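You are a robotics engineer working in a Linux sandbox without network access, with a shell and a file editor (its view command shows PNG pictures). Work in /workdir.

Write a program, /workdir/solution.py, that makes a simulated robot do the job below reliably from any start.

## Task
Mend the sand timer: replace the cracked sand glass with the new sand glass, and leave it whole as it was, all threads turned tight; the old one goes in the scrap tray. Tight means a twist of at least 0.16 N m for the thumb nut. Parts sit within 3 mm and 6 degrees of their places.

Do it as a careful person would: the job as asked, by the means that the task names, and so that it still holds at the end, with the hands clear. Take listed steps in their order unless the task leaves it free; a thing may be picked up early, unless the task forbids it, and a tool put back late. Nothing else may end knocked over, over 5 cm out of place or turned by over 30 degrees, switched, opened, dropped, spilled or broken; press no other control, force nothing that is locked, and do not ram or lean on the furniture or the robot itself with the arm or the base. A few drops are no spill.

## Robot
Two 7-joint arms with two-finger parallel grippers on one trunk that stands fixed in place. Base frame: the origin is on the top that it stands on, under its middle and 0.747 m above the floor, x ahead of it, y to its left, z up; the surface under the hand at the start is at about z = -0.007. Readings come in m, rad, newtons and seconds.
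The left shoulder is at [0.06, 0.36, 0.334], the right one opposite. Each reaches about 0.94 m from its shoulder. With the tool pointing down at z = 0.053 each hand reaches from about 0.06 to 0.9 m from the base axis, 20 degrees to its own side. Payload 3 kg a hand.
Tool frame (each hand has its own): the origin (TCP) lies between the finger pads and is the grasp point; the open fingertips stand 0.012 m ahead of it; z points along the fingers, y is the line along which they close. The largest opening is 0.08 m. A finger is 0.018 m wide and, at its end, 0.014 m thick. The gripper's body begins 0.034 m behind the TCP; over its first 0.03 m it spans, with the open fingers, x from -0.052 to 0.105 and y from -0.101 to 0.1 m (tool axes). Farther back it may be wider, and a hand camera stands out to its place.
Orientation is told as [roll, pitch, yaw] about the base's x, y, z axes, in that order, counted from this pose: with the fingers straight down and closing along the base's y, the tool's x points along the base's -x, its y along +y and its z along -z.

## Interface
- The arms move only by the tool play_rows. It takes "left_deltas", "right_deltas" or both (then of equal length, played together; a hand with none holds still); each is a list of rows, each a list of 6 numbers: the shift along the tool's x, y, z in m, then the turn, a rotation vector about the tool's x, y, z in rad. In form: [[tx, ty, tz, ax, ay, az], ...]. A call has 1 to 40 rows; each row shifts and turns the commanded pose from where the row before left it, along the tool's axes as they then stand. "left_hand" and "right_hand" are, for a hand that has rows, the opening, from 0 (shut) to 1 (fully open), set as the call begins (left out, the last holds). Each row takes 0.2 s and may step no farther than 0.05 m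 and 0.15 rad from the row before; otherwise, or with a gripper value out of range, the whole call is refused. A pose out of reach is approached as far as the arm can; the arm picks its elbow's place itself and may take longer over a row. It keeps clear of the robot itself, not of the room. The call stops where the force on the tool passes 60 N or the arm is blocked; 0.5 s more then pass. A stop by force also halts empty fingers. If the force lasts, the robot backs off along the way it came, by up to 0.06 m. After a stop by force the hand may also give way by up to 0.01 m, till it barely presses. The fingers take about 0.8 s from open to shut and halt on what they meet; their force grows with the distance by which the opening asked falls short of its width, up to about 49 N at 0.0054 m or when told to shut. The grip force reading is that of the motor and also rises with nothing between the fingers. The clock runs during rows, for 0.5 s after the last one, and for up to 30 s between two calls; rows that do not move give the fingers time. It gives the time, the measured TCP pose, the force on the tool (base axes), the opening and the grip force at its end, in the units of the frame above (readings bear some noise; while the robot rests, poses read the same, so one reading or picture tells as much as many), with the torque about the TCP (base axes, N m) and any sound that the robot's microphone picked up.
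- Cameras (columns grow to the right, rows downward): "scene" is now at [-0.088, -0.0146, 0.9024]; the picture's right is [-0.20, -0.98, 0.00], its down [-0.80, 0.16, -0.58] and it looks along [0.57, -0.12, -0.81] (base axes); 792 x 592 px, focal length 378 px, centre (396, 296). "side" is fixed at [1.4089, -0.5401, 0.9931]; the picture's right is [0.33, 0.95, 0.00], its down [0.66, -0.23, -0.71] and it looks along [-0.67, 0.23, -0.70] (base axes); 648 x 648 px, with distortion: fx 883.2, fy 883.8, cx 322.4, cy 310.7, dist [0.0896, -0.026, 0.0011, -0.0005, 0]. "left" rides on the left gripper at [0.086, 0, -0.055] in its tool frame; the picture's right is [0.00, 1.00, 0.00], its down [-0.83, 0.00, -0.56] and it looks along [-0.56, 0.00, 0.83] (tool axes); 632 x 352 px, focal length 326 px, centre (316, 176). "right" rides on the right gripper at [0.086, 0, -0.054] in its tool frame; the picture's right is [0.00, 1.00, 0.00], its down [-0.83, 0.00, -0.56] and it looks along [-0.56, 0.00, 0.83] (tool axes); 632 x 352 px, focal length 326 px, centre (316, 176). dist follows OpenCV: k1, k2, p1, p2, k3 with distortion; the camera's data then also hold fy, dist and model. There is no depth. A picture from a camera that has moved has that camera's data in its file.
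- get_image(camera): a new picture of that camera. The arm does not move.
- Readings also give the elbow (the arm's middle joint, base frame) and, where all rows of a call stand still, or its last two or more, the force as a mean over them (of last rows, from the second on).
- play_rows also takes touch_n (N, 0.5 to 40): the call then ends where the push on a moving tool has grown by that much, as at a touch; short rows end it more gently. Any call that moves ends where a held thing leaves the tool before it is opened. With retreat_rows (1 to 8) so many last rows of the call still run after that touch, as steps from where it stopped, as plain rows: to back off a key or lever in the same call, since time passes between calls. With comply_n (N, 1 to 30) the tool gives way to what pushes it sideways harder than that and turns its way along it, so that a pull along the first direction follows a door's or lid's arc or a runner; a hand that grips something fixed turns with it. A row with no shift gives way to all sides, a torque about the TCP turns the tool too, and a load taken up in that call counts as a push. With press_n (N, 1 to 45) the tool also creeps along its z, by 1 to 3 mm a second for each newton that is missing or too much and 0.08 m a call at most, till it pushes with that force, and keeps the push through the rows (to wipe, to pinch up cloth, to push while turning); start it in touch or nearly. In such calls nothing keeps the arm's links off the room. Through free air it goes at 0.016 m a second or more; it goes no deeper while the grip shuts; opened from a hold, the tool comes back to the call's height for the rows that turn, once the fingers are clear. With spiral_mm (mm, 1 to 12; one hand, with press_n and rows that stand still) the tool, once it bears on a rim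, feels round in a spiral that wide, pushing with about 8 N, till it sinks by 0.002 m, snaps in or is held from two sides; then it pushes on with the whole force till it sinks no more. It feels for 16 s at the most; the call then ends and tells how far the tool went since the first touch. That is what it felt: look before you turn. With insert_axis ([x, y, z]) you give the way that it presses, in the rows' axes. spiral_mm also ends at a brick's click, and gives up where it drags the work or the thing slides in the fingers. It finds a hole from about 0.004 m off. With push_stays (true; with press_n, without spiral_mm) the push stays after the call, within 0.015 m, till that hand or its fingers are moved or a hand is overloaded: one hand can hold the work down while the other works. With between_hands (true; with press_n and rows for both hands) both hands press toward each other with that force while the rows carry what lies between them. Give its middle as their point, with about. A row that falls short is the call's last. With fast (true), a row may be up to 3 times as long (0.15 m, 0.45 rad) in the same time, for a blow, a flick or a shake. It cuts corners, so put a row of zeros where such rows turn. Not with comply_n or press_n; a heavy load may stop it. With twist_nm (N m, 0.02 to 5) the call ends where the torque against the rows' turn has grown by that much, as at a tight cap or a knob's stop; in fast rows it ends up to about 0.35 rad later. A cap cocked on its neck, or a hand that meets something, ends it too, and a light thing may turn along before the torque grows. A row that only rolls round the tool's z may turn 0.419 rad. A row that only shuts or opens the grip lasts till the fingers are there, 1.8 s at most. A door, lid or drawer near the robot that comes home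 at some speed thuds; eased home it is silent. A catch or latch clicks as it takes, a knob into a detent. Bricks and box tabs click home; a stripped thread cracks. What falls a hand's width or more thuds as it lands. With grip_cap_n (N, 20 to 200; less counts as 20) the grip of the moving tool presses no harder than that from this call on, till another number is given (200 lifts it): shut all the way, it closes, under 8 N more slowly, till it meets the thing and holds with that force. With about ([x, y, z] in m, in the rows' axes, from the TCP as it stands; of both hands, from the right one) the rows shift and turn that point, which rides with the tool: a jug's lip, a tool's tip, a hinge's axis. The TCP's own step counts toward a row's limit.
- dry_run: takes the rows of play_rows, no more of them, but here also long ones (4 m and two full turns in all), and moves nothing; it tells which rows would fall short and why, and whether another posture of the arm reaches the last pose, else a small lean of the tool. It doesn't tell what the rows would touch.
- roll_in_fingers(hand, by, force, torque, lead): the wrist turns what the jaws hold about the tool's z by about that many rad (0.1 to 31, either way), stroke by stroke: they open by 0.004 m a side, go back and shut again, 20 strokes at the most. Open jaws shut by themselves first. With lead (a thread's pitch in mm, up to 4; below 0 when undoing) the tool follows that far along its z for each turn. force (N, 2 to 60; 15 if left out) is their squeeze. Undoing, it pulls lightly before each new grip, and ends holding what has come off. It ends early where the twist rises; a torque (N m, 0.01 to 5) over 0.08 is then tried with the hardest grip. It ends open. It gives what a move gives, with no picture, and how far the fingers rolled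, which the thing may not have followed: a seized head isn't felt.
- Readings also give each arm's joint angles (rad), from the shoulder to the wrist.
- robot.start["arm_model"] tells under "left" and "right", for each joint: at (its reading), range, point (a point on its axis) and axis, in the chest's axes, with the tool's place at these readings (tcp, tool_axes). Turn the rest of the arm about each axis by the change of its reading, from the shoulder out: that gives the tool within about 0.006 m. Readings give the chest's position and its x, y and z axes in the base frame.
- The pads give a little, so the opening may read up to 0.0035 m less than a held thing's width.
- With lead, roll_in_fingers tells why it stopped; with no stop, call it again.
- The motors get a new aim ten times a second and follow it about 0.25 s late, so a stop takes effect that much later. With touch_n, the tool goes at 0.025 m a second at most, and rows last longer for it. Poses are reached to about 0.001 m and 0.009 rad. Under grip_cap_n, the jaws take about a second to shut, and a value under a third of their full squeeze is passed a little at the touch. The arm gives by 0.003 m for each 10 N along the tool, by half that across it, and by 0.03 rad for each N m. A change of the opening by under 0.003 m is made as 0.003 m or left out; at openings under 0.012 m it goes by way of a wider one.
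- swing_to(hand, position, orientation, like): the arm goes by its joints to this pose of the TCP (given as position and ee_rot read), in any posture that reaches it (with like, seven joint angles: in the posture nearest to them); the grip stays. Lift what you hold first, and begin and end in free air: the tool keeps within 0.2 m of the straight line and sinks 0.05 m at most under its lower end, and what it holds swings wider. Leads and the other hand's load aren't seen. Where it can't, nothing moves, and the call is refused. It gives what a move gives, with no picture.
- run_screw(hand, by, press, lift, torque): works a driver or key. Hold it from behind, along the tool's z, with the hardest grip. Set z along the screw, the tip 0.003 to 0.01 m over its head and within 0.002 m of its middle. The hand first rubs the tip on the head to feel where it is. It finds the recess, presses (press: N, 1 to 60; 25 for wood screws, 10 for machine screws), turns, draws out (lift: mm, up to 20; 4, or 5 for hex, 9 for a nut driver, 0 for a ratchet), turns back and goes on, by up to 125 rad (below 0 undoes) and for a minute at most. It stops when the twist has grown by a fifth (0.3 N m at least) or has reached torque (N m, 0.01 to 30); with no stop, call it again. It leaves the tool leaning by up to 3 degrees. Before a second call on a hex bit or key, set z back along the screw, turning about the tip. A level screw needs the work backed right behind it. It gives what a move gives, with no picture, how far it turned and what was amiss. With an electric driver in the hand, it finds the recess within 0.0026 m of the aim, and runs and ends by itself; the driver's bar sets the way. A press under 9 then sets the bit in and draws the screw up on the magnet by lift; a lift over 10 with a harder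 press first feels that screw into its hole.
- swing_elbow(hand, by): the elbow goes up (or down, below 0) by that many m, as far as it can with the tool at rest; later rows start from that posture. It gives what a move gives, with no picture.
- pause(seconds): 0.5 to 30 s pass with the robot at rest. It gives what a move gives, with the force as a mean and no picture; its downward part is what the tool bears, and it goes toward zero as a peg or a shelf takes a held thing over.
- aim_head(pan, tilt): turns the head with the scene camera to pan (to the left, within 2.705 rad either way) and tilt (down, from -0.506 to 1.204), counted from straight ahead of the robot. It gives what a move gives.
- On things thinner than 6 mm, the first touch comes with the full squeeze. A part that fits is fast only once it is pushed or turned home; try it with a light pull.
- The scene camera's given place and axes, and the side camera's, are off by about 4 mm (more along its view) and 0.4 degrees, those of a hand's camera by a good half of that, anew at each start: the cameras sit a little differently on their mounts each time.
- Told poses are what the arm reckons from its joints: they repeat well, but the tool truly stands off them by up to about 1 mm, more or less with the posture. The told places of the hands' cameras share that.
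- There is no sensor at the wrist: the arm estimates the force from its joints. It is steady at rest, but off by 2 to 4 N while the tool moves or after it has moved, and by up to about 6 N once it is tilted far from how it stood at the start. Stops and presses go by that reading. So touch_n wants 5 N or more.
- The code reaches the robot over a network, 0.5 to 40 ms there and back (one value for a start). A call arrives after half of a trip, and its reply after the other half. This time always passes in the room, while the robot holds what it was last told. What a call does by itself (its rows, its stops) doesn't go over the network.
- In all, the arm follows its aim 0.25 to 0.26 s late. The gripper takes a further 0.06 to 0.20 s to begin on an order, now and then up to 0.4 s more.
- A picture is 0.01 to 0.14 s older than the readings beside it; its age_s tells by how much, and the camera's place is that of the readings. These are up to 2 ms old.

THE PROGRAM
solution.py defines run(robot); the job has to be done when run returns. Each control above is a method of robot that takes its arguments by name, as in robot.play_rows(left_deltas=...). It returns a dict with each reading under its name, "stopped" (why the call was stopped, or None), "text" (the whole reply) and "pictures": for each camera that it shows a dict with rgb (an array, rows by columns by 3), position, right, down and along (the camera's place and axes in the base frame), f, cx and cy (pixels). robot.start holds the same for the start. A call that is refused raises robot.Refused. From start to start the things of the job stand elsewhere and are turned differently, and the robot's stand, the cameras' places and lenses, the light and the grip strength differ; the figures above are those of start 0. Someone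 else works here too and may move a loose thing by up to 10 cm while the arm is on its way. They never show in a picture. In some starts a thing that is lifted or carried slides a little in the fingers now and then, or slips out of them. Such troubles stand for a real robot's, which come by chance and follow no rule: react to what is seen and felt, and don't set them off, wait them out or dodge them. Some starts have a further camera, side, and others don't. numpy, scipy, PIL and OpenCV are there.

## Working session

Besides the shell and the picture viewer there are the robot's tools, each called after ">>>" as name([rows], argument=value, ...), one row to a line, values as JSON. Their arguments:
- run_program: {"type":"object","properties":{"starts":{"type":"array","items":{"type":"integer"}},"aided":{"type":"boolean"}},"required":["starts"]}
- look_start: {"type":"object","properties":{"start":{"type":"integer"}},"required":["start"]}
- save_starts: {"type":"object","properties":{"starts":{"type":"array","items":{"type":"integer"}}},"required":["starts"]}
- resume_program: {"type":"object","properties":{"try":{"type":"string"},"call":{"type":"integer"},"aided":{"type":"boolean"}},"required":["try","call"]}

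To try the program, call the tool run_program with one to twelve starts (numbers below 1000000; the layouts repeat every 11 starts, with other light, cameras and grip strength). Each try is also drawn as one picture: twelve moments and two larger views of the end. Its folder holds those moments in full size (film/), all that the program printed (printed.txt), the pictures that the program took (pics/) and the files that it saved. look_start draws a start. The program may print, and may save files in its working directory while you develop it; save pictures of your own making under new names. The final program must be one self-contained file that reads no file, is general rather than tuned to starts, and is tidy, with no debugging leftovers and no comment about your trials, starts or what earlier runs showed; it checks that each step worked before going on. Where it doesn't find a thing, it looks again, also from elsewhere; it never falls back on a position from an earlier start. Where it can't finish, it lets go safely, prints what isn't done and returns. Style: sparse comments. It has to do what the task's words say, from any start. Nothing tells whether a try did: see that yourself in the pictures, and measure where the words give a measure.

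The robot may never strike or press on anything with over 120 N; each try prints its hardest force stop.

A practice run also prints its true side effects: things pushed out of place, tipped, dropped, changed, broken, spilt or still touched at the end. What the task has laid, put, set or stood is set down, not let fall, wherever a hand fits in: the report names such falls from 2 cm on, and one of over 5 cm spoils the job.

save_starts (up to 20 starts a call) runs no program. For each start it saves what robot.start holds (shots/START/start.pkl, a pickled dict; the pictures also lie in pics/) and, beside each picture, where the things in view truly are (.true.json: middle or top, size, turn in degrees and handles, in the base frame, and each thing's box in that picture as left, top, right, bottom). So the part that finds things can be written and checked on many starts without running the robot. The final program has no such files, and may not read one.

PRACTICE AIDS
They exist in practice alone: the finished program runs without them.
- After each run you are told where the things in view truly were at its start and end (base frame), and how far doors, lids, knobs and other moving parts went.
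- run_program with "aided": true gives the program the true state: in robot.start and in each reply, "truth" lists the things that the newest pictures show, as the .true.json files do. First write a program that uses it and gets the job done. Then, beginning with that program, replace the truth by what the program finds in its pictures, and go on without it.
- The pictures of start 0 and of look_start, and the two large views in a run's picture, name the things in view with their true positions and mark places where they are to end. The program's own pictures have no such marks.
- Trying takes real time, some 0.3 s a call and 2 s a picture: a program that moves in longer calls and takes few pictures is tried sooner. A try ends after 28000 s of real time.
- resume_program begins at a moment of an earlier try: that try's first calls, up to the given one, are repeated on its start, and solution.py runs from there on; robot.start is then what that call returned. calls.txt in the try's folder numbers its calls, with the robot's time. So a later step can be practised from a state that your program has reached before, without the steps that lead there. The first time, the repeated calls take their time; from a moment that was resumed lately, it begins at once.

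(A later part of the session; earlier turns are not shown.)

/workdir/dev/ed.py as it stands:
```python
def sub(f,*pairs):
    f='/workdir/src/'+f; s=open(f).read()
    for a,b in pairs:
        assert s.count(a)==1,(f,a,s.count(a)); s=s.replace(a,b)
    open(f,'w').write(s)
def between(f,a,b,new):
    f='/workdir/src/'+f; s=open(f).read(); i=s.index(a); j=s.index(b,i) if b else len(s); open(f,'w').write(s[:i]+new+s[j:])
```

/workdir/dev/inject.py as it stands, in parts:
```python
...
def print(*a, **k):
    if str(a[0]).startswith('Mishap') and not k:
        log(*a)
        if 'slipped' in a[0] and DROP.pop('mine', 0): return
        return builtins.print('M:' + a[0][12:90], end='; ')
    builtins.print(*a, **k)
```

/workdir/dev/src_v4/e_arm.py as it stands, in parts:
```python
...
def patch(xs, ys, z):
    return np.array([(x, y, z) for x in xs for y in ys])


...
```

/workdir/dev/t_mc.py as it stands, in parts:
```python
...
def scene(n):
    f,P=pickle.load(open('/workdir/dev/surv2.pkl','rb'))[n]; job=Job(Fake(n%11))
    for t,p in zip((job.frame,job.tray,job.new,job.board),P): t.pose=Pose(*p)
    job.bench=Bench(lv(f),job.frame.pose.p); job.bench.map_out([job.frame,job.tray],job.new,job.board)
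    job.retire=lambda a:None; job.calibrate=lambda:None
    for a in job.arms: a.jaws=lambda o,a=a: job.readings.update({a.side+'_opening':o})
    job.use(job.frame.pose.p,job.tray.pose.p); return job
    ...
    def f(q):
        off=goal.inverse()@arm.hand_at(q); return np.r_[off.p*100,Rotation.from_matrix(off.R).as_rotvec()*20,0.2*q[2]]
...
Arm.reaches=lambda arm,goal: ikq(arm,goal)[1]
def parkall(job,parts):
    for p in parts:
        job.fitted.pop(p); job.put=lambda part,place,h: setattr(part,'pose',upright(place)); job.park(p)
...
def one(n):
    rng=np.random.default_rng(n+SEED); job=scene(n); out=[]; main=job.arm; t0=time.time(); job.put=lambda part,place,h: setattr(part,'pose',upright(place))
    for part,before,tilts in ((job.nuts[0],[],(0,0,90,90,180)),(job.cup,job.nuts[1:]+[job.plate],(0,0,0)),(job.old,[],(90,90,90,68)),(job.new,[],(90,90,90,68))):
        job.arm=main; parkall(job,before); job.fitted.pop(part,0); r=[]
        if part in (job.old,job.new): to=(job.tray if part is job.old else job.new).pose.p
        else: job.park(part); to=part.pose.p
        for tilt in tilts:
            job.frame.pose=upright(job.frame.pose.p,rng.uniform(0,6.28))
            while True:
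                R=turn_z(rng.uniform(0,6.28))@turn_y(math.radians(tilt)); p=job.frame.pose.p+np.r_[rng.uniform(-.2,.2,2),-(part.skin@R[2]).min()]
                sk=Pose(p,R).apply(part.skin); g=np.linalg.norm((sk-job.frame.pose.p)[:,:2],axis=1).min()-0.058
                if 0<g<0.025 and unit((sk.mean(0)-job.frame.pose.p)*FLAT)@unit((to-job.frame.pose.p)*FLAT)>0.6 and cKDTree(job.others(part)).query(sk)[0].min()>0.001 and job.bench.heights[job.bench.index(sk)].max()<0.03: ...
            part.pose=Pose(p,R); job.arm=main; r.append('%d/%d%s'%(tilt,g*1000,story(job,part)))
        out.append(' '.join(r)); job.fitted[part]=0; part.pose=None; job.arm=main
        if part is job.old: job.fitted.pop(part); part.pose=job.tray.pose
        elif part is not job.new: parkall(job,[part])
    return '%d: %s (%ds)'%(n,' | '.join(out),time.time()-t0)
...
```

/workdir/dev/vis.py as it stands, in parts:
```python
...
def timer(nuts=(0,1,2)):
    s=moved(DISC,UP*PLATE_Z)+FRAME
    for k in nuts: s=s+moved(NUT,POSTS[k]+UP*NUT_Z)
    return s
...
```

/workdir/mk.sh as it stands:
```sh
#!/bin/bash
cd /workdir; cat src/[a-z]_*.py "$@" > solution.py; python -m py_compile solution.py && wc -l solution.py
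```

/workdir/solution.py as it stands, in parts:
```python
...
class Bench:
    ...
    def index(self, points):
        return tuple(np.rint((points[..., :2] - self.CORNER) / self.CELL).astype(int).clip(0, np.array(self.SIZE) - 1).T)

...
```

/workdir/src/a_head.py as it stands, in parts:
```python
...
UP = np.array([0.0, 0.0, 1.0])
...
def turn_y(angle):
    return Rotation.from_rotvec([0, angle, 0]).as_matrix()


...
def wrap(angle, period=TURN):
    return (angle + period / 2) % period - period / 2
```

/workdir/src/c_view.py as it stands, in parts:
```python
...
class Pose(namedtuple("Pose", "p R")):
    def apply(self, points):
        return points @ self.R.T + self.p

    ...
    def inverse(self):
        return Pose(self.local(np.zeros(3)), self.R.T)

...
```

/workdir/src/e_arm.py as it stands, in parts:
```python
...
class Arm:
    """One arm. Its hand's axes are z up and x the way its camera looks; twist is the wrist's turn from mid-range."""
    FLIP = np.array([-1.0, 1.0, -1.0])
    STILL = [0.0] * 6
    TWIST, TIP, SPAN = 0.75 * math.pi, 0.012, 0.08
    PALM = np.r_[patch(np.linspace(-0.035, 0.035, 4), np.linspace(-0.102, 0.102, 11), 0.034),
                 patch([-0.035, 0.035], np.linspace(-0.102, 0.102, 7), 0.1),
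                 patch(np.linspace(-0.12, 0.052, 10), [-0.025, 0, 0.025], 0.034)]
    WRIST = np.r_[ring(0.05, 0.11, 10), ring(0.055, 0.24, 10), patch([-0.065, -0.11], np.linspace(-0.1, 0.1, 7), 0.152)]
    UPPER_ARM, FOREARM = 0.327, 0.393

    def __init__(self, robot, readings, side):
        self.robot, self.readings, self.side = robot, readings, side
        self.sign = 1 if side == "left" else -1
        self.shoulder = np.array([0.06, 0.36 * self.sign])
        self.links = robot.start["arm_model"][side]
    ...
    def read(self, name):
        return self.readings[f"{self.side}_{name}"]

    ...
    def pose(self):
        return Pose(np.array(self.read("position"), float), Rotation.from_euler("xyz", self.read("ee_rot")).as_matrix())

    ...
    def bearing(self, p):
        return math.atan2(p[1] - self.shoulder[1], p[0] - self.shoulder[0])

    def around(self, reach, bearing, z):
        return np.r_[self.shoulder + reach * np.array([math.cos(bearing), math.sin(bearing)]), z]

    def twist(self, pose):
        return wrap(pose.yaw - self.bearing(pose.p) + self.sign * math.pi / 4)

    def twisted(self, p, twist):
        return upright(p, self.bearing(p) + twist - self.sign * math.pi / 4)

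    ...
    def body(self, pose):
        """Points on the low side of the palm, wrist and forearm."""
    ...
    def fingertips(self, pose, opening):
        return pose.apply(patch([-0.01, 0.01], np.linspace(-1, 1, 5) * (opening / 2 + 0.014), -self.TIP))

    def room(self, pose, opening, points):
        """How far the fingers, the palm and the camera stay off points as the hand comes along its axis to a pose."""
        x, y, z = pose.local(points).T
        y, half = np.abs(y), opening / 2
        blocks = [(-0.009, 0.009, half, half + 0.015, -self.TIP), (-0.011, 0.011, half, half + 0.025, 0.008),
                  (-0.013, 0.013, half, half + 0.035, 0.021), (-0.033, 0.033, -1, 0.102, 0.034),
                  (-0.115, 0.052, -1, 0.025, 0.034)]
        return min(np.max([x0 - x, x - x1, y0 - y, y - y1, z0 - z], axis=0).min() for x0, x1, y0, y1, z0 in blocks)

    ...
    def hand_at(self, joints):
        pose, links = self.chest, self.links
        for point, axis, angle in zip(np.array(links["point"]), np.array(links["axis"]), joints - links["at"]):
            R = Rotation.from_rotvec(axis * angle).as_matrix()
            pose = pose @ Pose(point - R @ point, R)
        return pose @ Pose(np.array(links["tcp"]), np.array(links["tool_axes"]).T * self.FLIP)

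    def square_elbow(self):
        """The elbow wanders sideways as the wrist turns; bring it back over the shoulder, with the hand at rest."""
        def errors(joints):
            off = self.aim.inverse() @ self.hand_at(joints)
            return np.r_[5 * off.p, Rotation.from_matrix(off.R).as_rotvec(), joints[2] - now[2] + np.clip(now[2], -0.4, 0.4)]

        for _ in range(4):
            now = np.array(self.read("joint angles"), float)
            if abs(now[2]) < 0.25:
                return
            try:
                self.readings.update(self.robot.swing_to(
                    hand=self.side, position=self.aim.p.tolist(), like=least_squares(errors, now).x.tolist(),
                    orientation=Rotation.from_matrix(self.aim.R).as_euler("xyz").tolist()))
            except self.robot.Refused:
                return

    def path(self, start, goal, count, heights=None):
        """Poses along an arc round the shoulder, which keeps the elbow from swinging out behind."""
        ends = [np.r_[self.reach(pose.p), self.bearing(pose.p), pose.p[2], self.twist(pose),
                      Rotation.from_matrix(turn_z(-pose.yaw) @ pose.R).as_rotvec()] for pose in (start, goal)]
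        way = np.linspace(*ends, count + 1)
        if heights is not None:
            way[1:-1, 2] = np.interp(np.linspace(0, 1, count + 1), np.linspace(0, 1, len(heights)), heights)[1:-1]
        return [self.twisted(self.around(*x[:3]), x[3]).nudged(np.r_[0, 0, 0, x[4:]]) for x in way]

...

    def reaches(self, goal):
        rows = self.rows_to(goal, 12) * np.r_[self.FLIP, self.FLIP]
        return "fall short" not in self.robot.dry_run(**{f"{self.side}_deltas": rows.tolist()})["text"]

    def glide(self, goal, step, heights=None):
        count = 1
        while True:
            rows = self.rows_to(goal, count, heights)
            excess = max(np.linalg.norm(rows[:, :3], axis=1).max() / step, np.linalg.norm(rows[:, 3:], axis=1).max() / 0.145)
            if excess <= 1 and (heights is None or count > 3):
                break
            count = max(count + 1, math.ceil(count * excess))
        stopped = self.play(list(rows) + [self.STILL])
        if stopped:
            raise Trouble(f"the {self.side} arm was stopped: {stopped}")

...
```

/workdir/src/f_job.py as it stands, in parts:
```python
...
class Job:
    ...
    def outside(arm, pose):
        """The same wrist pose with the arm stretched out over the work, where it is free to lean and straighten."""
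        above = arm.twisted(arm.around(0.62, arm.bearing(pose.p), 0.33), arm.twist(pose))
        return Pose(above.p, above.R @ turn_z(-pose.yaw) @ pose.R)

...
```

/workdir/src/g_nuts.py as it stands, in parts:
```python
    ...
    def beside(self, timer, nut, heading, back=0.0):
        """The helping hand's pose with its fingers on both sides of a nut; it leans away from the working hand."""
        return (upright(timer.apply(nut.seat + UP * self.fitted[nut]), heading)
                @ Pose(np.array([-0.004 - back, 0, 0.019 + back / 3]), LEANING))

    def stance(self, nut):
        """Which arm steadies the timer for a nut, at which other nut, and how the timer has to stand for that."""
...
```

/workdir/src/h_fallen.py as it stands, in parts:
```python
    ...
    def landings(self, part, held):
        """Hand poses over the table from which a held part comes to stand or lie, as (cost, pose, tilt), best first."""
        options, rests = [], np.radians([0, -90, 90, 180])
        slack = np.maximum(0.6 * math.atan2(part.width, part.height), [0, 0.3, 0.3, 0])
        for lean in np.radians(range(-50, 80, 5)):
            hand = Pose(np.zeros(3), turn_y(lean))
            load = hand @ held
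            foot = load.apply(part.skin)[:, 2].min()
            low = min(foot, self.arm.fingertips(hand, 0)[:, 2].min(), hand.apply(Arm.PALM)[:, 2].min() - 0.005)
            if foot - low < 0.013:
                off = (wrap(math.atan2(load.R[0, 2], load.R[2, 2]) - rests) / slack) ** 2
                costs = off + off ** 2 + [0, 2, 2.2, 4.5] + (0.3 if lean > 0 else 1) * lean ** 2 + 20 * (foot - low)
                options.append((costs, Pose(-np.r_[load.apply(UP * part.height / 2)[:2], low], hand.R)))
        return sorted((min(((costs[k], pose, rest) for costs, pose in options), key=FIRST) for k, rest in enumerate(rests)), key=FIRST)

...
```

```bash
cd /workdir; cp -r src dev/src_v6; cat > /tmp/e1.py <<'EOF'
exec(open('/workdir/dev/ed.py').read())
sub('e_arm.py',
("patch(np.linspace(-0.12, 0.052, 10), [-0.025, 0, 0.025], 0.034)]", "patch(np.linspace(-0.112, 0.052, 10), [-0.025, 0, 0.025], 0.045)]"),
("(-0.115, 0.052, -1, 0.025, 0.034)]", "(-0.112, 0.052, -1, 0.025, 0.044)]"))
between('e_arm.py','    def square_elbow(self):','    def path(self', '''    def posture(self, pose, guess, roll, weight):
        """The fit of the joint angles to a pose, with the upper arm's roll drawn toward a value."""
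        def errors(joints):
            off = pose.inverse() @ self.hand_at(joints)
            return np.r_[5 * off.p, Rotation.from_matrix(off.R).as_rotvec(), weight * (joints[2] - roll)]

        low, high = np.array(self.links["range"]).T + [[0.05], [-0.05]]
        return least_squares(errors, np.clip(guess, low + 0.01, high - 0.01), bounds=(low, high), max_nfev=30)

    def reaches(self, pose):
        """Whether the arm gets to a pose with its elbow about over the shoulder, as body() takes it to be."""
        guess = [-self.sign * self.bearing(pose.p), 0.3, 0, 2, 0, 1.8, self.sign * self.twist(pose) - math.pi / 4]
        fit = self.posture(pose, guess, 0.0, 0.01)
        return np.abs(fit.fun[:6]).max() < 0.005 and abs(fit.x[2]) < 0.35

    def square_elbow(self):
        """The elbow wanders sideways as the wrist turns; bring it back over the shoulder, with the hand at rest."""
        for _ in range(4):
            now = np.array(self.read("joint angles"), float)
            if abs(now[2]) < 0.25:
                return
            like = self.posture(self.aim, now, now[2] - np.clip(now[2], -0.4, 0.4), 1.0).x
            try:
                self.readings.update(self.robot.swing_to(
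                    hand=self.side, position=self.aim.p.tolist(), like=like.tolist(),
                    orientation=Rotation.from_matrix(self.aim.R).as_euler("xyz").tolist()))
            except self.robot.Refused:
                return

''')
between('e_arm.py','    def reaches(self, goal):','    def glide(self','')
sub('f_job.py',
('''"""The same wrist pose with the arm stretched out over the work, where it is free to lean and straighten."""
        above = arm.twisted(arm.around(0.62, arm.bearing(pose.p), 0.33), arm.twist(pose))''',
'''"""The same lean with the wrist at half reach and high up, where it is free to bend and straighten."""
        reach = 0.54 + arm.reach(pose.p) - arm.reach(pose.apply(UP * 0.2))
        above = arm.twisted(arm.around(reach, arm.bearing(pose.p), 0.33), arm.twist(pose))'''))
between('h_fallen.py','        options, rests = [], np.radians','        return sorted((min(', '''        options, rests = [], np.radians([0, -90, 90, 180])
        tipping = np.abs(np.abs(np.sin(rests)) * math.pi / 2 - math.atan2(part.width, part.height)) - 0.07
        for lean in np.radians(range(-50, 95, 5)):
            hand = Pose(np.zeros(3), turn_y(lean))
            load = hand @ held
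            foot = load.apply(part.skin)[:, 2].min()
            low = min(foot, self.arm.fingertips(hand, 0)[:, 2].min(), hand.apply(Arm.PALM)[:, 2].min() - 0.003)
            if foot - low < 0.013:
                off = np.abs(wrap(math.atan2(load.R[0, 2], load.R[2, 2]) - rests)) / tipping
                costs = off + 3 * off ** 6 + [0, 2, 2.2, 5.5] + (0.3 if lean > 0 else 1) * lean ** 2 + 40 * (foot - low)
                options.append((costs, Pose(-np.r_[load.apply(UP * part.height / 2)[:2], low], hand.R)))
''')
EOF
python /tmp/e1.py; cat dev/surv.py | head -30; ./mk.sh
cat > /tmp/t.py <<'EOF'
exec(open('/workdir/dev/t_mc.py').read().split("def ikq")[0])
job=scene(2)
for arm in job.arms:
    for tw in (-2.5,-2.3,0,2.3,2.6,2.9):
        P=arm.twisted(arm.around(0.5,0.3,0.05),tw); guess = [-arm.sign * arm.bearing(P.p), 0.3, 0, 2, 0, 1.8, arm.sign * arm.twist(P) - math.pi / 4]
        t=time.time(); f=arm.posture(P,guess,0,0.01); print(arm.side,tw,np.round(guess,2),f.x.round(2),arm.reaches(P),round(time.time()-t,2))
for n in range(11):
    job=scene(n); w,h,o,sl,timer=job.stance(job.nuts[0]); r=job.beside(timer,o,timer.yaw+sl,0.13); print(n,h.side,round(h.reach(job.outside(h,r).p),3),end='; ')
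EOF
export OMP_NUM_THREADS=1 OPENBLAS_NUM_THREADS=1; python /tmp/t.py
```

```text
exec(open('/workdir/dev/vis.py').read())
class Fake:
    Refused=Exception
    def __init__(s,n):
        s.start=pickle.load(open(f'/workdir/shots/{n}/start.pkl','rb'))
def surveyed(n,f=None):
    f=f or sorted(glob.glob(f'/workdir/runs/02[01]_start{n}/pics/004_scene.png'))[0]
    job=Job(Fake(n%11)); job.retire=lambda a:None; job.head_view=lambda pan=None: lv(f)
    job.survey(); return job
PX=400
def topview(job,ext=(0.0,0.95,-0.75,0.65)):
    xs=np.arange(ext[1],ext[0],-1/PX); ys=np.arange(ext[3],ext[2],-1/PX)
    P=np.stack(np.meshgrid(xs,ys,[job.bench.z],indexing='ij'),-1)[:,:,0]
    u=job.bench.view.project(P).astype(np.float32)
    im=cv2.remap(job.bench.view.rgb[:,:,::-1],u[...,0],u[...,1],cv2.INTER_LINEAR)
    px=lambda p:(int((ext[3]-p[1])*PX),int((ext[1]-p[0])*PX))
    return np.ascontiguousarray(im),P,px
def outl(im,m,c):
    cv2.drawContours(im,cv2.findContours(np.uint8(m),cv2.RETR_LIST,cv2.CHAIN_APPROX_NONE)[0],-1,c,1)
def quick(n):
    f,P=pickle.load(open('/workdir/dev/surv.pkl','rb'))[n]
    job=Job(Fake(n%11))
    for t,p in zip((job.frame,job.tray,job.new),P): t.pose=Pose(*p)
    job.bench=Bench(lv(f),job.frame.pose.p); job.bench.map_out([job.frame,job.tray],[job.new]); return job
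1714 solution.py
left -2.5 [-0.3   0.3   0.    2.    0.    1.8  -3.29] [-0.3   0.42  0.    2.38  0.    0.35 -3.29] True 0.03
left -2.3 [-0.3   0.3   0.    2.    0.    1.8  -3.09] [-0.3   0.42  0.    2.38  0.    0.35 -3.09] True 0.02
left 0 [-0.3   0.3   0.    2.    0.    1.8  -0.79] [-0.3   0.42  0.    2.38  0.    0.35 -0.79] True 0.02
left 2.3 [-0.3   0.3   0.    2.    0.    1.8   1.51] [-0.3   0.42  0.    2.38  0.    0.35  1.51] True 0.02
left 2.6 [-0.3   0.3   0.    2.    0.    1.8   1.81] [-0.3   0.42  0.    2.38  0.    0.35  1.81] True 0.02
left 2.9 [-0.3   0.3   0.    2.    0.    1.8   2.11] [-0.18  0.42 -0.1   2.38  0.12  0.35  2.03] True 0.04
right -2.5 [0.3  0.3  0.   2.   0.   1.8  1.71] [0.3  0.42 0.   2.38 0.   0.35 1.72] True 0.03
right -2.3 [0.3  0.3  0.   2.   0.   1.8  1.51] [0.3  0.42 0.   2.38 0.   0.35 1.52] True 0.03
right 0 [ 0.3   0.3   0.    2.    0.    1.8  -0.79] [ 0.3   0.42  0.    2.38  0.    0.35 -0.79] True 0.03
right 2.3 [ 0.3   0.3   0.    2.    0.    1.8  -3.09] [ 0.3   0.42  0.    2.38  0.    0.35 -3.09] True 0.03
right 2.6 [ 0.3   0.3   0.    2.    0.    1.8  -3.39] [ 0.3   0.42  0.    2.38  0.    0.35 -3.39] True 0.03
right 2.9 [ 0.3   0.3   0.    2.    0.    1.8  -3.69] [ 0.18  0.42  0.1   2.37 -0.12  0.35 -3.6 ] True 0.04
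0 left 0.59; 1 left 0.581; 2 right 0.56; 3 right 0.576; 4 right 0.559; 5 left 0.583; 6 left 0.565; 7 right 0.579; 8 left 0.585; 9 left 0.567; 10 left 0.561; 
```

```bash
cd /workdir; cat > /tmp/e1.py <<'EOF'
exec(open('/workdir/dev/ed.py').read())
sub('e_arm.py',("0.3, 0, 2, 0, 1.8, self","0.3, 0, 2, 0, 0.8, self"))
sub('f_job.py',("reach = 0.54 + arm","reach = 0.58 + arm"))
EOF
python /tmp/e1.py; ./mk.sh; python - <<'EOF'
s=open('/workdir/dev/t_mc.py').read()
i=s.index('def ikq'); j=s.index('def parkall')
s=s[:i]+s[j:]
s=s.replace("[job.plate],(0,0,0))","[job.plate],(0,0,180))")
open('/workdir/dev/t_mc.py','w').write(s)
EOF
head -8 dev/vis.py; cp solution.py /tmp/sol_mc.py
```

```text
1714 solution.py
import sys,json,glob,pickle
sys.path[:0]=['/workdir/dev','/workdir/v']
exec(''.join(open(f).read() for f in sorted(glob.glob('/workdir/src/[a-z]_*.py'))))
import ov
from ds import pics
from mont import mont
def lv(f): return View(ov.load(f))
def draw(v,items,s=2,edges=False,box=None):
```

```bash
cd /workdir; export OMP_NUM_THREADS=1 OPENBLAS_NUM_THREADS=1; nohup python dev/t_mc.py > /tmp/mc.txt 2>&1 &
cd /workdir; ./mk.sh dev/tail.py dev/inject.py
```

```text
1864 solution.py
```

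>>> run_program(starts=[22,23,24,25,26,27,28,29,30,31,32], aided=true)

```text
start 22: the program ran to its end; ended at 1748 s after 1227 calls; force stops 0; side effects: none; picture: runs/044_start22/film.png
truly, at the start (base frame, m): timer frame middle [0.501, -0.275, 0.078], turned 107.0 degrees; new sand glass middle [0.351, 0.007, 0.059], turned 42.0 degrees; top plate middle [0.501, -0.275, 0.157], turned 107.0 degrees; thumb nut middle [0.458, -0.288, 0.164], turned 107.0 degrees; thumb nut middle [0.534, -0.306, 0.164], turned 107.0 degrees; thumb nut middle [0.511, -0.232, 0.164], turned 107.0 degrees; cracked sand glass middle [0.501, -0.275, 0.081], turned 107.0 degrees; scrap tray top [0.726, -0.397, -0.003], turned 141.0 degrees; timer leaflet middle [0.331, -0.377, 0.126], turned 131.0 degrees; spares board middle [0.322, 0.069, 0.0], turned 137.0 degrees
truly, at the end (base frame, m): timer frame middle [0.501, -0.275, 0.078], turned 107.0 degrees; new sand glass middle [0.501, -0.274, 0.081], turned 43.0 degrees; top plate middle [0.501, -0.275, 0.157], turned 106.0 degrees; thumb nut middle [0.458, -0.288, 0.164], turned 88.0 degrees; thumb nut middle [0.534, -0.306, 0.164], turned 49.0 degrees; thumb nut middle [0.511, -0.231, 0.164], turned 79.0 degrees; cracked sand glass middle [0.726, -0.396, 0.055], turned 45.0 degrees; scrap tray top [0.726, -0.397, -0.003], turned 141.0 degrees
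M:first thumb nut slipped out of the fingers; first s0.94 e0.7 t0/0 r223 z10; [] [0.41, 0.41, 0.35]
done 1227 calls 1747.9 s

start 23: the program ran to its end; ended at 1686 s after 1173 calls; force stops 0; side effects: none; picture: runs/044_start23/film.png
truly, at the start (base frame, m): timer frame middle [0.441, -0.2, 0.083], turned 115.0 degrees; new sand glass middle [0.322, -0.063, 0.064], turned 76.0 degrees; top plate middle [0.441, -0.2, 0.161], turned 115.0 degrees; thumb nut middle [0.401, -0.219, 0.168], turned 115.0 degrees; thumb nut middle [0.478, -0.225, 0.168], turned 115.0 degrees; thumb nut middle [0.445, -0.155, 0.168], turned 115.0 degrees; cracked sand glass middle [0.441, -0.2, 0.086], turned 115.0 degrees; scrap tray top [0.67, -0.399, 0.002], turned 137.0 degrees; scrap tray middle [0.67, -0.399, 0.013], turned 137.0 degrees; spares board middle [0.309, 0.012, 0.005], turned 127.0 degrees; timer leaflet middle [0.267, -0.332, 0.13], turned 129.0 degrees
truly, at the end (base frame, m): timer frame middle [0.44, -0.2, 0.083], turned 116.0 degrees; new sand glass middle [0.439, -0.2, 0.086], turned -154.0 degrees; top plate middle [0.44, -0.201, 0.161], turned 116.0 degrees; thumb nut middle [0.399, -0.22, 0.168], turned 123.0 degrees; thumb nut middle [0.477, -0.226, 0.168], turned 78.0 degrees; thumb nut middle [0.443, -0.155, 0.168], turned -118.0 degrees; cracked sand glass middle [0.67, -0.399, 0.06], turned -75.0 degrees; scrap tray top [0.67, -0.399, 0.002], turned 137.0 degrees
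[] [0.42, 0.32, 0.33]
done 1173 calls 1685.8 s

start 24: the program ran to its end; ended at 1737 s after 1199 calls; force stops 0; side effects: none; picture: runs/044_start24/film.png
truly, at the start (base frame, m): timer frame middle [0.363, 0.07, 0.081], turned 110.0 degrees; new sand glass middle [0.436, 0.281, 0.062], turned -157.0 degrees; top plate middle [0.363, 0.07, 0.159], turned 110.0 degrees; thumb nut middle [0.321, 0.055, 0.166], turned 110.0 degrees; thumb nut middle [0.398, 0.041, 0.166], turned 110.0 degrees; thumb nut middle [0.371, 0.114, 0.166], turned 110.0 degrees; cracked sand glass middle [0.363, 0.07, 0.084], turned 110.0 degrees; scrap tray top [0.39, -0.261, 0.0], turned 54.0 degrees; spares board middle [0.472, 0.321, 0.003], turned 75.0 degrees; scrap tray middle [0.39, -0.261, 0.011], turned 54.0 degrees
truly, at the end (base frame, m): timer frame middle [0.364, 0.068, 0.081], turned 110.0 degrees; new sand glass middle [0.364, 0.068, 0.084], turned -48.0 degrees; top plate middle [0.363, 0.068, 0.159], turned -130.0 degrees; thumb nut middle [0.322, 0.053, 0.166], turned 50.0 degrees; thumb nut middle [0.399, 0.039, 0.166], turned -11.0 degrees; thumb nut middle [0.372, 0.113, 0.166], turned 86.0 degrees; cracked sand glass middle [0.391, -0.26, 0.058], turned -45.0 degrees; scrap tray top [0.39, -0.261, 0.0], turned 54.0 degrees; polishing cloth middle [0.35, 0.616, 0.023], its own corners [[0.365, 0.6, -0.003], [0.334, 0.709, 0.004], [0.324, 0.558, 0.048], [0.322, 0.499, -0.003]], 19% lying open
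[] [0.38, 0.33, 0.33]
done 1199 calls 1737.5 s

start 25: the program ran to its end; ended at 1670 s after 1181 calls; force stops 0; side effects: none; picture: runs/044_start25/film.png
truly, at the start (base frame, m): timer frame middle [0.544, 0.058, 0.081], turned 61.0 degrees; new sand glass middle [0.501, 0.269, 0.062], turned -107.0 degrees; top plate middle [0.544, 0.058, 0.16], turned 61.0 degrees; thumb nut middle [0.504, 0.079, 0.167], turned 61.0 degrees; thumb nut middle [0.545, 0.013, 0.167], turned 61.0 degrees; thumb nut middle [0.582, 0.081, 0.167], turned 61.0 degrees; cracked sand glass middle [0.544, 0.058, 0.084], turned 61.0 degrees; scrap tray top [0.497, -0.222, 0.0], turned 103.0 degrees; scrap tray middle [0.497, -0.222, 0.011], turned 103.0 degrees; spares board middle [0.509, 0.312, 0.003], turned 89.0 degrees
truly, at the end (base frame, m): timer frame middle [0.546, 0.058, 0.081], turned 62.0 degrees; new sand glass middle [0.546, 0.059, 0.084], turned -48.0 degrees; top plate middle [0.545, 0.057, 0.16], turned -178.0 degrees; thumb nut middle [0.506, 0.079, 0.167], turned 85.0 degrees; thumb nut middle [0.547, 0.013, 0.167], turned -95.0 degrees; thumb nut middle [0.584, 0.081, 0.167], turned -139.0 degrees; cracked sand glass middle [0.497, -0.221, 0.058], turned -39.0 degrees; scrap tray top [0.497, -0.222, 0.0], turned 103.0 degrees; polishing cloth middle [0.352, 0.603, 0.023], its own corners [[0.367, 0.587, -0.003], [0.336, 0.697, 0.004], [0.325, 0.545, 0.049], [0.323, 0.487, -0.003]], 19% lying open
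[] [0.38, 0.41, 0.35]
done 1181 calls 1669.7 s

start 26: the program ran to its end; ended at 1688 s after 1185 calls; force stops 0; side effects: none; picture: runs/044_start26/film.png
truly, at the start (base frame, m): timer frame middle [0.36, 0.055, 0.083], turned 123.0 degrees; new sand glass middle [0.419, 0.228, 0.064], turned 56.0 degrees; top plate middle [0.36, 0.054, 0.161], turned 123.0 degrees; thumb nut middle [0.322, 0.03, 0.168], turned 123.0 degrees; thumb nut middle [0.4, 0.034, 0.168], turned 123.0 degrees; thumb nut middle [0.357, 0.099, 0.168], turned 123.0 degrees; cracked sand glass middle [0.36, 0.055, 0.086], turned 123.0 degrees; scrap tray top [0.414, -0.284, 0.002], turned 112.0 degrees; spares board middle [0.439, 0.283, 0.005], turned 97.0 degrees; scrap tray middle [0.414, -0.284, 0.013], turned 112.0 degrees; timer leaflet middle [0.164, 0.021, 0.131], turned 95.0 degrees
truly, at the end (base frame, m): timer frame middle [0.361, 0.055, 0.083], turned 123.0 degrees; new sand glass middle [0.361, 0.054, 0.086], turned 165.0 degrees; top plate middle [0.361, 0.055, 0.161], turned 123.0 degrees; thumb nut middle [0.324, 0.031, 0.168], turned 79.0 degrees; thumb nut middle [0.401, 0.035, 0.168], turned -152.0 degrees; thumb nut middle [0.358, 0.1, 0.168], turned 119.0 degrees; cracked sand glass middle [0.414, -0.284, 0.06], turned -60.0 degrees; scrap tray top [0.414, -0.284, 0.002], turned 112.0 degrees
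[] [0.37, 0.44, 0.32]
done 1185 calls 1688.2 s

start 27: the program ran to its end; ended at 1680 s after 1199 calls; force stops 0; side effects: none; picture: runs/044_start27/film.png
truly, at the start (base frame, m): timer frame middle [0.472, -0.207, 0.081], turned 170.0 degrees; new sand glass middle [0.343, 0.013, 0.061], turned 110.0 degrees; top plate middle [0.472, -0.207, 0.159], turned 170.0 degrees; thumb nut middle [0.465, -0.251, 0.166], turned 170.0 degrees; thumb nut middle [0.514, -0.191, 0.166], turned 170.0 degrees; thumb nut middle [0.437, -0.178, 0.166], turned 170.0 degrees; cracked sand glass middle [0.472, -0.207, 0.083], turned 170.0 degrees; scrap tray top [0.754, -0.346, -0.001], turned 108.0 degrees; timer leaflet middle [0.278, -0.292, 0.128], turned 137.0 degrees; spares board middle [0.354, 0.063, 0.002], turned 112.0 degrees
truly, at the end (base frame, m): timer frame middle [0.473, -0.207, 0.081], turned 171.0 degrees; new sand glass middle [0.473, -0.207, 0.083], turned 177.0 degrees; top plate middle [0.473, -0.208, 0.159], turned 171.0 degrees; thumb nut middle [0.466, -0.252, 0.166], turned 112.0 degrees; thumb nut middle [0.516, -0.191, 0.166], turned 165.0 degrees; thumb nut middle [0.439, -0.179, 0.166], turned 97.0 degrees; cracked sand glass middle [0.754, -0.345, 0.057], turned 60.0 degrees; scrap tray top [0.754, -0.346, -0.001], turned 108.0 degrees
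[] [0.34, 0.37, 0.38]
done 1199 calls 1680.2 s

start 28: the program ran to its end; ended at 1740 s after 1208 calls; force stops 0; side effects: none; picture: runs/044_start28/film.png
truly, at the start (base frame, m): timer frame middle [0.425, -0.062, 0.077], turned 112.0 degrees; new sand glass middle [0.54, 0.219, 0.058], turned 4.0 degrees; top plate middle [0.425, -0.062, 0.155], turned 112.0 degrees; thumb nut middle [0.383, -0.079, 0.162], turned 112.0 degrees; thumb nut middle [0.46, -0.089, 0.162], turned 112.0 degrees; thumb nut middle [0.431, -0.017, 0.162], turned 112.0 degrees; cracked sand glass middle [0.425, -0.062, 0.08], turned 112.0 degrees; scrap tray top [0.502, -0.276, -0.004], turned 67.0 degrees; scrap tray middle [0.502, -0.276, 0.007], turned 67.0 degrees; spares board middle [0.516, 0.294, -0.001], turned 82.0 degrees
truly, at the end (base frame, m): timer frame middle [0.426, -0.061, 0.077], turned 112.0 degrees; new sand glass middle [0.425, -0.062, 0.08], turned 8.0 degrees; cork cup middle [0.424, -0.061, 0.136], turned 5.0 degrees; top plate middle [0.425, -0.061, 0.155], turned 112.0 degrees; thumb nut middle [0.384, -0.078, 0.162], turned 138.0 degrees; thumb nut middle [0.462, -0.089, 0.162], turned 11.0 degrees; thumb nut middle [0.432, -0.017, 0.162], turned 44.0 degrees; cracked sand glass middle [0.482, -0.268, 0.054], turned -60.0 degrees; scrap tray top [0.502, -0.276, -0.004], turned 67.0 degrees; polishing cloth middle [0.359, 0.565, 0.019], its own corners [[0.374, 0.549, -0.007], [0.343, 0.658, 0.0], [0.332, 0.507, 0.044], [0.33, 0.448, -0.007]], 19% lying open
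[] [0.37, 0.34, 0.33]
done 1208 calls 1740.1 s

start 29: the program ran to its end; ended at 1749 s after 1210 calls; force stops 0; side effects: none; picture: runs/044_start29/film.png
truly, at the start (base frame, m): timer frame middle [0.499, 0.13, 0.081], turned 133.0 degrees; new sand glass middle [0.411, 0.318, 0.061], turned -158.0 degrees; top plate middle [0.499, 0.13, 0.159], turned 133.0 degrees; thumb nut middle [0.466, 0.099, 0.166], turned 133.0 degrees; thumb nut middle [0.542, 0.117, 0.166], turned 133.0 degrees; thumb nut middle [0.488, 0.174, 0.166], turned 133.0 degrees; cracked sand glass middle [0.499, 0.13, 0.083], turned 133.0 degrees; scrap tray top [0.49, -0.223, -0.001], turned 104.0 degrees; scrap tray middle [0.49, -0.223, 0.01], turned 104.0 degrees; spares board middle [0.44, 0.363, 0.002], turned 88.0 degrees
truly, at the end (base frame, m): timer frame middle [0.499, 0.131, 0.081], turned 133.0 degrees; new sand glass middle [0.498, 0.132, 0.083], turned -25.0 degrees; top plate middle [0.499, 0.131, 0.159], turned 132.0 degrees; thumb nut middle [0.466, 0.1, 0.166], turned 79.0 degrees; thumb nut middle [0.542, 0.118, 0.166], turned 101.0 degrees; thumb nut middle [0.489, 0.175, 0.166], turned 81.0 degrees; cracked sand glass middle [0.49, -0.222, 0.057], turned -49.0 degrees; scrap tray top [0.49, -0.223, -0.001], turned 104.0 degrees; polishing cloth middle [0.338, 0.627, 0.023], its own corners [[0.353, 0.612, -0.004], [0.319, 0.72, 0.004], [0.312, 0.569, 0.048], [0.311, 0.51, -0.004]], 19% lying open
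[] [0.37, 0.33, 0.32]
done 1210 calls 1749.0 s

start 30: the program ran to its end; ended at 1650 s after 1163 calls; force stops 0; side effects: none; picture: runs/044_start30/film.png
truly, at the start (base frame, m): timer frame middle [0.498, -0.215, 0.075], turned 59.0 degrees; new sand glass middle [0.362, -0.012, 0.056], turned -26.0 degrees; top plate middle [0.498, -0.215, 0.154], turned 59.0 degrees; thumb nut middle [0.459, -0.192, 0.161], turned 59.0 degrees; thumb nut middle [0.497, -0.26, 0.161], turned 59.0 degrees; thumb nut middle [0.537, -0.193, 0.161], turned 59.0 degrees; cracked sand glass middle [0.498, -0.215, 0.078], turned 59.0 degrees; scrap tray top [0.661, -0.448, -0.006], turned 126.0 degrees; timer leaflet middle [0.249, -0.305, 0.123], turned 130.0 degrees; spares board middle [0.33, 0.028, -0.003], turned 119.0 degrees
truly, at the end (base frame, m): timer frame middle [0.498, -0.215, 0.075], turned 59.0 degrees; new sand glass middle [0.498, -0.215, 0.078], turned -72.0 degrees; top plate middle [0.498, -0.215, 0.153], turned 59.0 degrees; thumb nut middle [0.46, -0.192, 0.16], turned 7.0 degrees; thumb nut middle [0.498, -0.26, 0.16], turned -26.0 degrees; thumb nut middle [0.538, -0.193, 0.16], turned 1.0 degrees; cracked sand glass middle [0.66, -0.445, 0.052], turned 44.0 degrees; scrap tray top [0.661, -0.448, -0.006], turned 126.0 degrees
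[] [0.44, 0.35, 0.36]
done 1163 calls 1649.6 s

start 31: the program ran to its end; ended at 1734 s after 1230 calls; force stops 0; side effects: none; picture: runs/044_start31/film.png
truly, at the start (base frame, m): timer frame middle [0.448, -0.053, 0.076], turned 48.0 degrees; new sand glass middle [0.372, 0.283, 0.057], turned 82.0 degrees; top plate middle [0.448, -0.053, 0.154], turned 48.0 degrees; thumb nut middle [0.415, -0.023, 0.161], turned 48.0 degrees; thumb nut middle [0.439, -0.097, 0.161], turned 48.0 degrees; thumb nut middle [0.491, -0.039, 0.161], turned 48.0 degrees; cracked sand glass middle [0.448, -0.053, 0.079], turned 48.0 degrees; scrap tray top [0.517, -0.245, -0.005], turned 63.0 degrees; scrap tray middle [0.517, -0.245, 0.006], turned 63.0 degrees
truly, at the end (base frame, m): timer frame middle [0.449, -0.053, 0.076], turned 48.0 degrees; new sand glass middle [0.449, -0.053, 0.079], turned 129.0 degrees; cork cup middle [0.449, -0.052, 0.135], turned -19.0 degrees; top plate middle [0.448, -0.053, 0.154], turned 48.0 degrees; thumb nut middle [0.416, -0.022, 0.161], turned 72.0 degrees; thumb nut middle [0.44, -0.097, 0.161], turned -56.0 degrees; thumb nut middle [0.492, -0.039, 0.161], turned 59.0 degrees; cracked sand glass middle [0.515, -0.246, 0.053], turned -61.0 degrees; scrap tray top [0.517, -0.245, -0.005], turned 63.0 degrees
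[] [0.39, 0.43, 0.38]
done 1230 calls 1734.4 s

start 32: the program ran to its end; ended at 1703 s after 1181 calls; force stops 0; side effects: none; picture: runs/044_start32/film.png
truly, at the start (base frame, m): timer frame middle [0.503, 0.062, 0.079], turned 133.0 degrees; new sand glass middle [0.433, 0.357, 0.06], turned 76.0 degrees; top plate middle [0.503, 0.062, 0.157], turned 133.0 degrees; thumb nut middle [0.47, 0.031, 0.164], turned 133.0 degrees; thumb nut middle [0.546, 0.049, 0.164], turned 133.0 degrees; thumb nut middle [0.493, 0.106, 0.164], turned 133.0 degrees; cracked sand glass middle [0.503, 0.062, 0.082], turned 133.0 degrees; scrap tray top [0.514, -0.151, -0.002], turned 130.0 degrees; scrap tray middle [0.514, -0.151, 0.009], turned 130.0 degrees
truly, at the end (base frame, m): timer frame middle [0.505, 0.062, 0.079], turned -107.0 degrees; new sand glass middle [0.505, 0.061, 0.082], turned -166.0 degrees; cork cup middle [0.505, 0.06, 0.139], turned -174.0 degrees; top plate middle [0.505, 0.061, 0.157], turned -107.0 degrees; thumb nut middle [0.548, 0.049, 0.164], turned 168.0 degrees; thumb nut middle [0.496, 0.106, 0.164], turned -66.0 degrees; thumb nut middle [0.472, 0.032, 0.164], turned -152.0 degrees; cracked sand glass middle [0.519, -0.155, 0.056], turned 80.0 degrees; scrap tray top [0.514, -0.151, -0.002], turned 130.0 degrees
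M:timer is lost from sight; [] [0.43, 0.36, 0.35]
done 1181 calls 1703.1 s
```

```bash
cd /workdir; cat /tmp/mc.txt; grep -n "Mishap" runs/044_start32/log.txt; grep -h "real" runs/044_*/log.txt | awk '{print $NF}' | tr '\n' ' '; grep -n "follow\|> turn_timer\|> steadied\|Mishap" runs/044_start32/log.txt | grep -v "thumb nut (view" | cut -c1-170 | head -40
```

```text
0: 0/11X 0/21X 90/21rr. 90/15X 180/5X | 0/18r. 0/23r. 180/8X | 90/12rr. 90/5rr. 90/19rr. 68/18r. | 90/5rr. 90/8r. 90/14r. 68/10r. (204s)
1: 0/21r. 0/6rr. 90/11X 90/16X 180/9rr. | 0/8X 0/17X 180/22X | 90/2r. 90/24rr. 90/10rr. 68/15r. | 90/8rr. 90/16rr. 90/13r. 68/8r. (189s)
2: 0/15r. 0/17r. 90/17r. 90/9r. 180/1rr. | 0/10r. 0/13r. 180/12X | 90/3X 90/9ll. 90/7r. 68/7r. | 90/5ll. 90/3r. 90/9rr. 68/2l. (46s)
3: 0/2r. 0/9r. 90/17rr. 90/23r. 180/4rr. | 0/12r. 0/2r. 180/17X | 90/12r. 90/12r. 90/8r. 68/14r. | 90/10ll. 90/11r. 90/17ll. 68/17l. (35s)
4: 0/2r. 0/16r. 90/5r. 90/8r. 180/23rr. | 0/12r. 0/6r. 180/13X | 90/2X 90/10rr. 90/16r. 68/19r. | 90/11r. 90/17ll. 90/3rr. 68/2r. (34s)
5: 0/24r. 0/23r. 90/13r. 90/2rr. 180/3rr. | 0/22r. 0/23r. 180/11X | 90/22r. 90/22r. 90/19rr. 68/4rr. | 90/22r. 90/10r. 90/0X 68/7r. (40s)
6: 0/3r. 0/10r. 90/10rr. 90/18rr. 180/16rr. | 0/13r. 0/1r. 180/0X | 90/9r. 90/1r. 90/9r. 68/19r. | 90/19rrl. 90/2rrr. 90/23rrr. 68/21rr. (62s)
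7: 0/24rl. 0/16rl. 90/24r. 90/13r. 180/14rr. | 0/19r. 0/3l. 180/12X | 90/9r. 90/14r. 90/15r. 68/21r. | 90/16l. 90/9l. 90/0ll. 68/13ll. (24s)
8: 0/17r. 0/11X 90/24r. 90/3X 180/1X | 0/2r. 0/24r. 180/19X | 90/22rr. 90/19rrlr. 90/24r. 68/17r. | 90/14r. 90/3r. 90/24r. 68/21r. (74s)
9: 0/12r. 0/7r. 90/15r. 90/13r. 180/7rr. | 0/7r. 0/11r. 180/11X | 90/13R 90/15r. 90/10r. 68/14r. | 90/22r. 90/16r. 90/8rr. 68/22l. (59s)
10: 0/24r. 0/21r. 90/10r. 90/9r. 180/16rr. | 0/22l. 0/6r. 180/19X | 90/16r. 90/7r. 90/12r. 68/7rr. | 90/1rlr. 90/21l. 90/1rlr. 68/19rr. (40s)
2187:Mishap: the timer is lost from sight
2633.6659491062164 2522.051408290863 2657.6224806308746 2503.8034856319427 2504.183202981949 2634.676681280136 2657.922658920288 2554.729111433029 2608.5138976573944 2629.348633289337 2553.3184366226196 45:> steadied first thumb nut g 1
46: > turn_timer -2.065
77:  = follow top plate (view37) -> -0.004008 s0.69 rise 0.00 nut [503.2,62.1,144.9]y-118.6 ERR[-0.8,0.1,0.2]y0.4 t0
139:> steadied second thumb nut g 1
140: > turn_timer 2.123
170:  = follow top plate (view81) -> 0.002147 s0.72 rise 0.00 nut [503.9,61.8,144.9]y121.8 ERR[-0.1,-0.2,0.2]y-0.2 t0
224:> steadied third thumb nut g 1
225: > turn_timer 0.0297
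257:  = follow top plate (view121) -> 0.005113 s0.72 rise 0.00 nut [503.8,61.5,144.9]y2.0 ERR[-0.2,0.5,0.2]y-0.0 t0
2148:> steadied first thumb nut g -1
2149: > turn_timer -2.052
2187:Mishap: the timer is lost from sight
2192:> steadied first thumb nut g -1
2193: > turn_timer -2.065
2268:> steadied second thumb nut g -1
2269: > turn_timer 2.135
2304:  = follow top plate (view1080) -> -0.004966 s0.60 rise 0.00 nut [503.3,63.2,144.9]y122.0 ERR[0.3,0.2,0.2]y0.0 t0
2373:> steadied third thumb nut g -1
2374: > turn_timer 0.03089
2403:  = follow top plate (view1127) -> 0.001008 s0.51 rise 0.00 nut [503.8,61.7,144.9]y1.8 ERR[-0.2,-0.3,0.2]y-0.2 t0
2460:> turn_timer 1.802
2490: = follow top plate (view1168) -> -0.006666 s0.61 rise 0.00 nut [505.3,62.5,144.9]y102.9 ERR[0.3,0.5,0.2]y-0.1 t0
```

```bash
cd /workdir; grep -h "recognise.*scrap tray\|spot_from_afar.*scrap" runs/044_start{28,32,30}/log.txt | cut -c1-150
```

```text
 = spot_from_afar view0 scrap tray -> [483.3,-262.5,1.1]y67.2 
 = recognise view587 scrap tray -> True s0.56 [477.2,-266.7,-8.4]y67.5
 = recognise view589 scrap tray -> True s0.56 [481.2,-268.8,-8.4]y67.5
 = spot_from_afar view0 scrap tray -> [520.6,-151.8,-5.5]y130.7 
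 = recognise view587 scrap tray -> True s0.90 [513.7,-151.6,-6.1]y129.8
 = recognise view589 scrap tray -> True s0.91 [513.6,-151.3,-6.1]y129.8
 = spot_from_afar view0 scrap tray -> [662.4,-447.7,-0.5]y125.1 
 = recognise view589 scrap tray -> True s0.85 [658.2,-446.1,-10.1]y125.8
```

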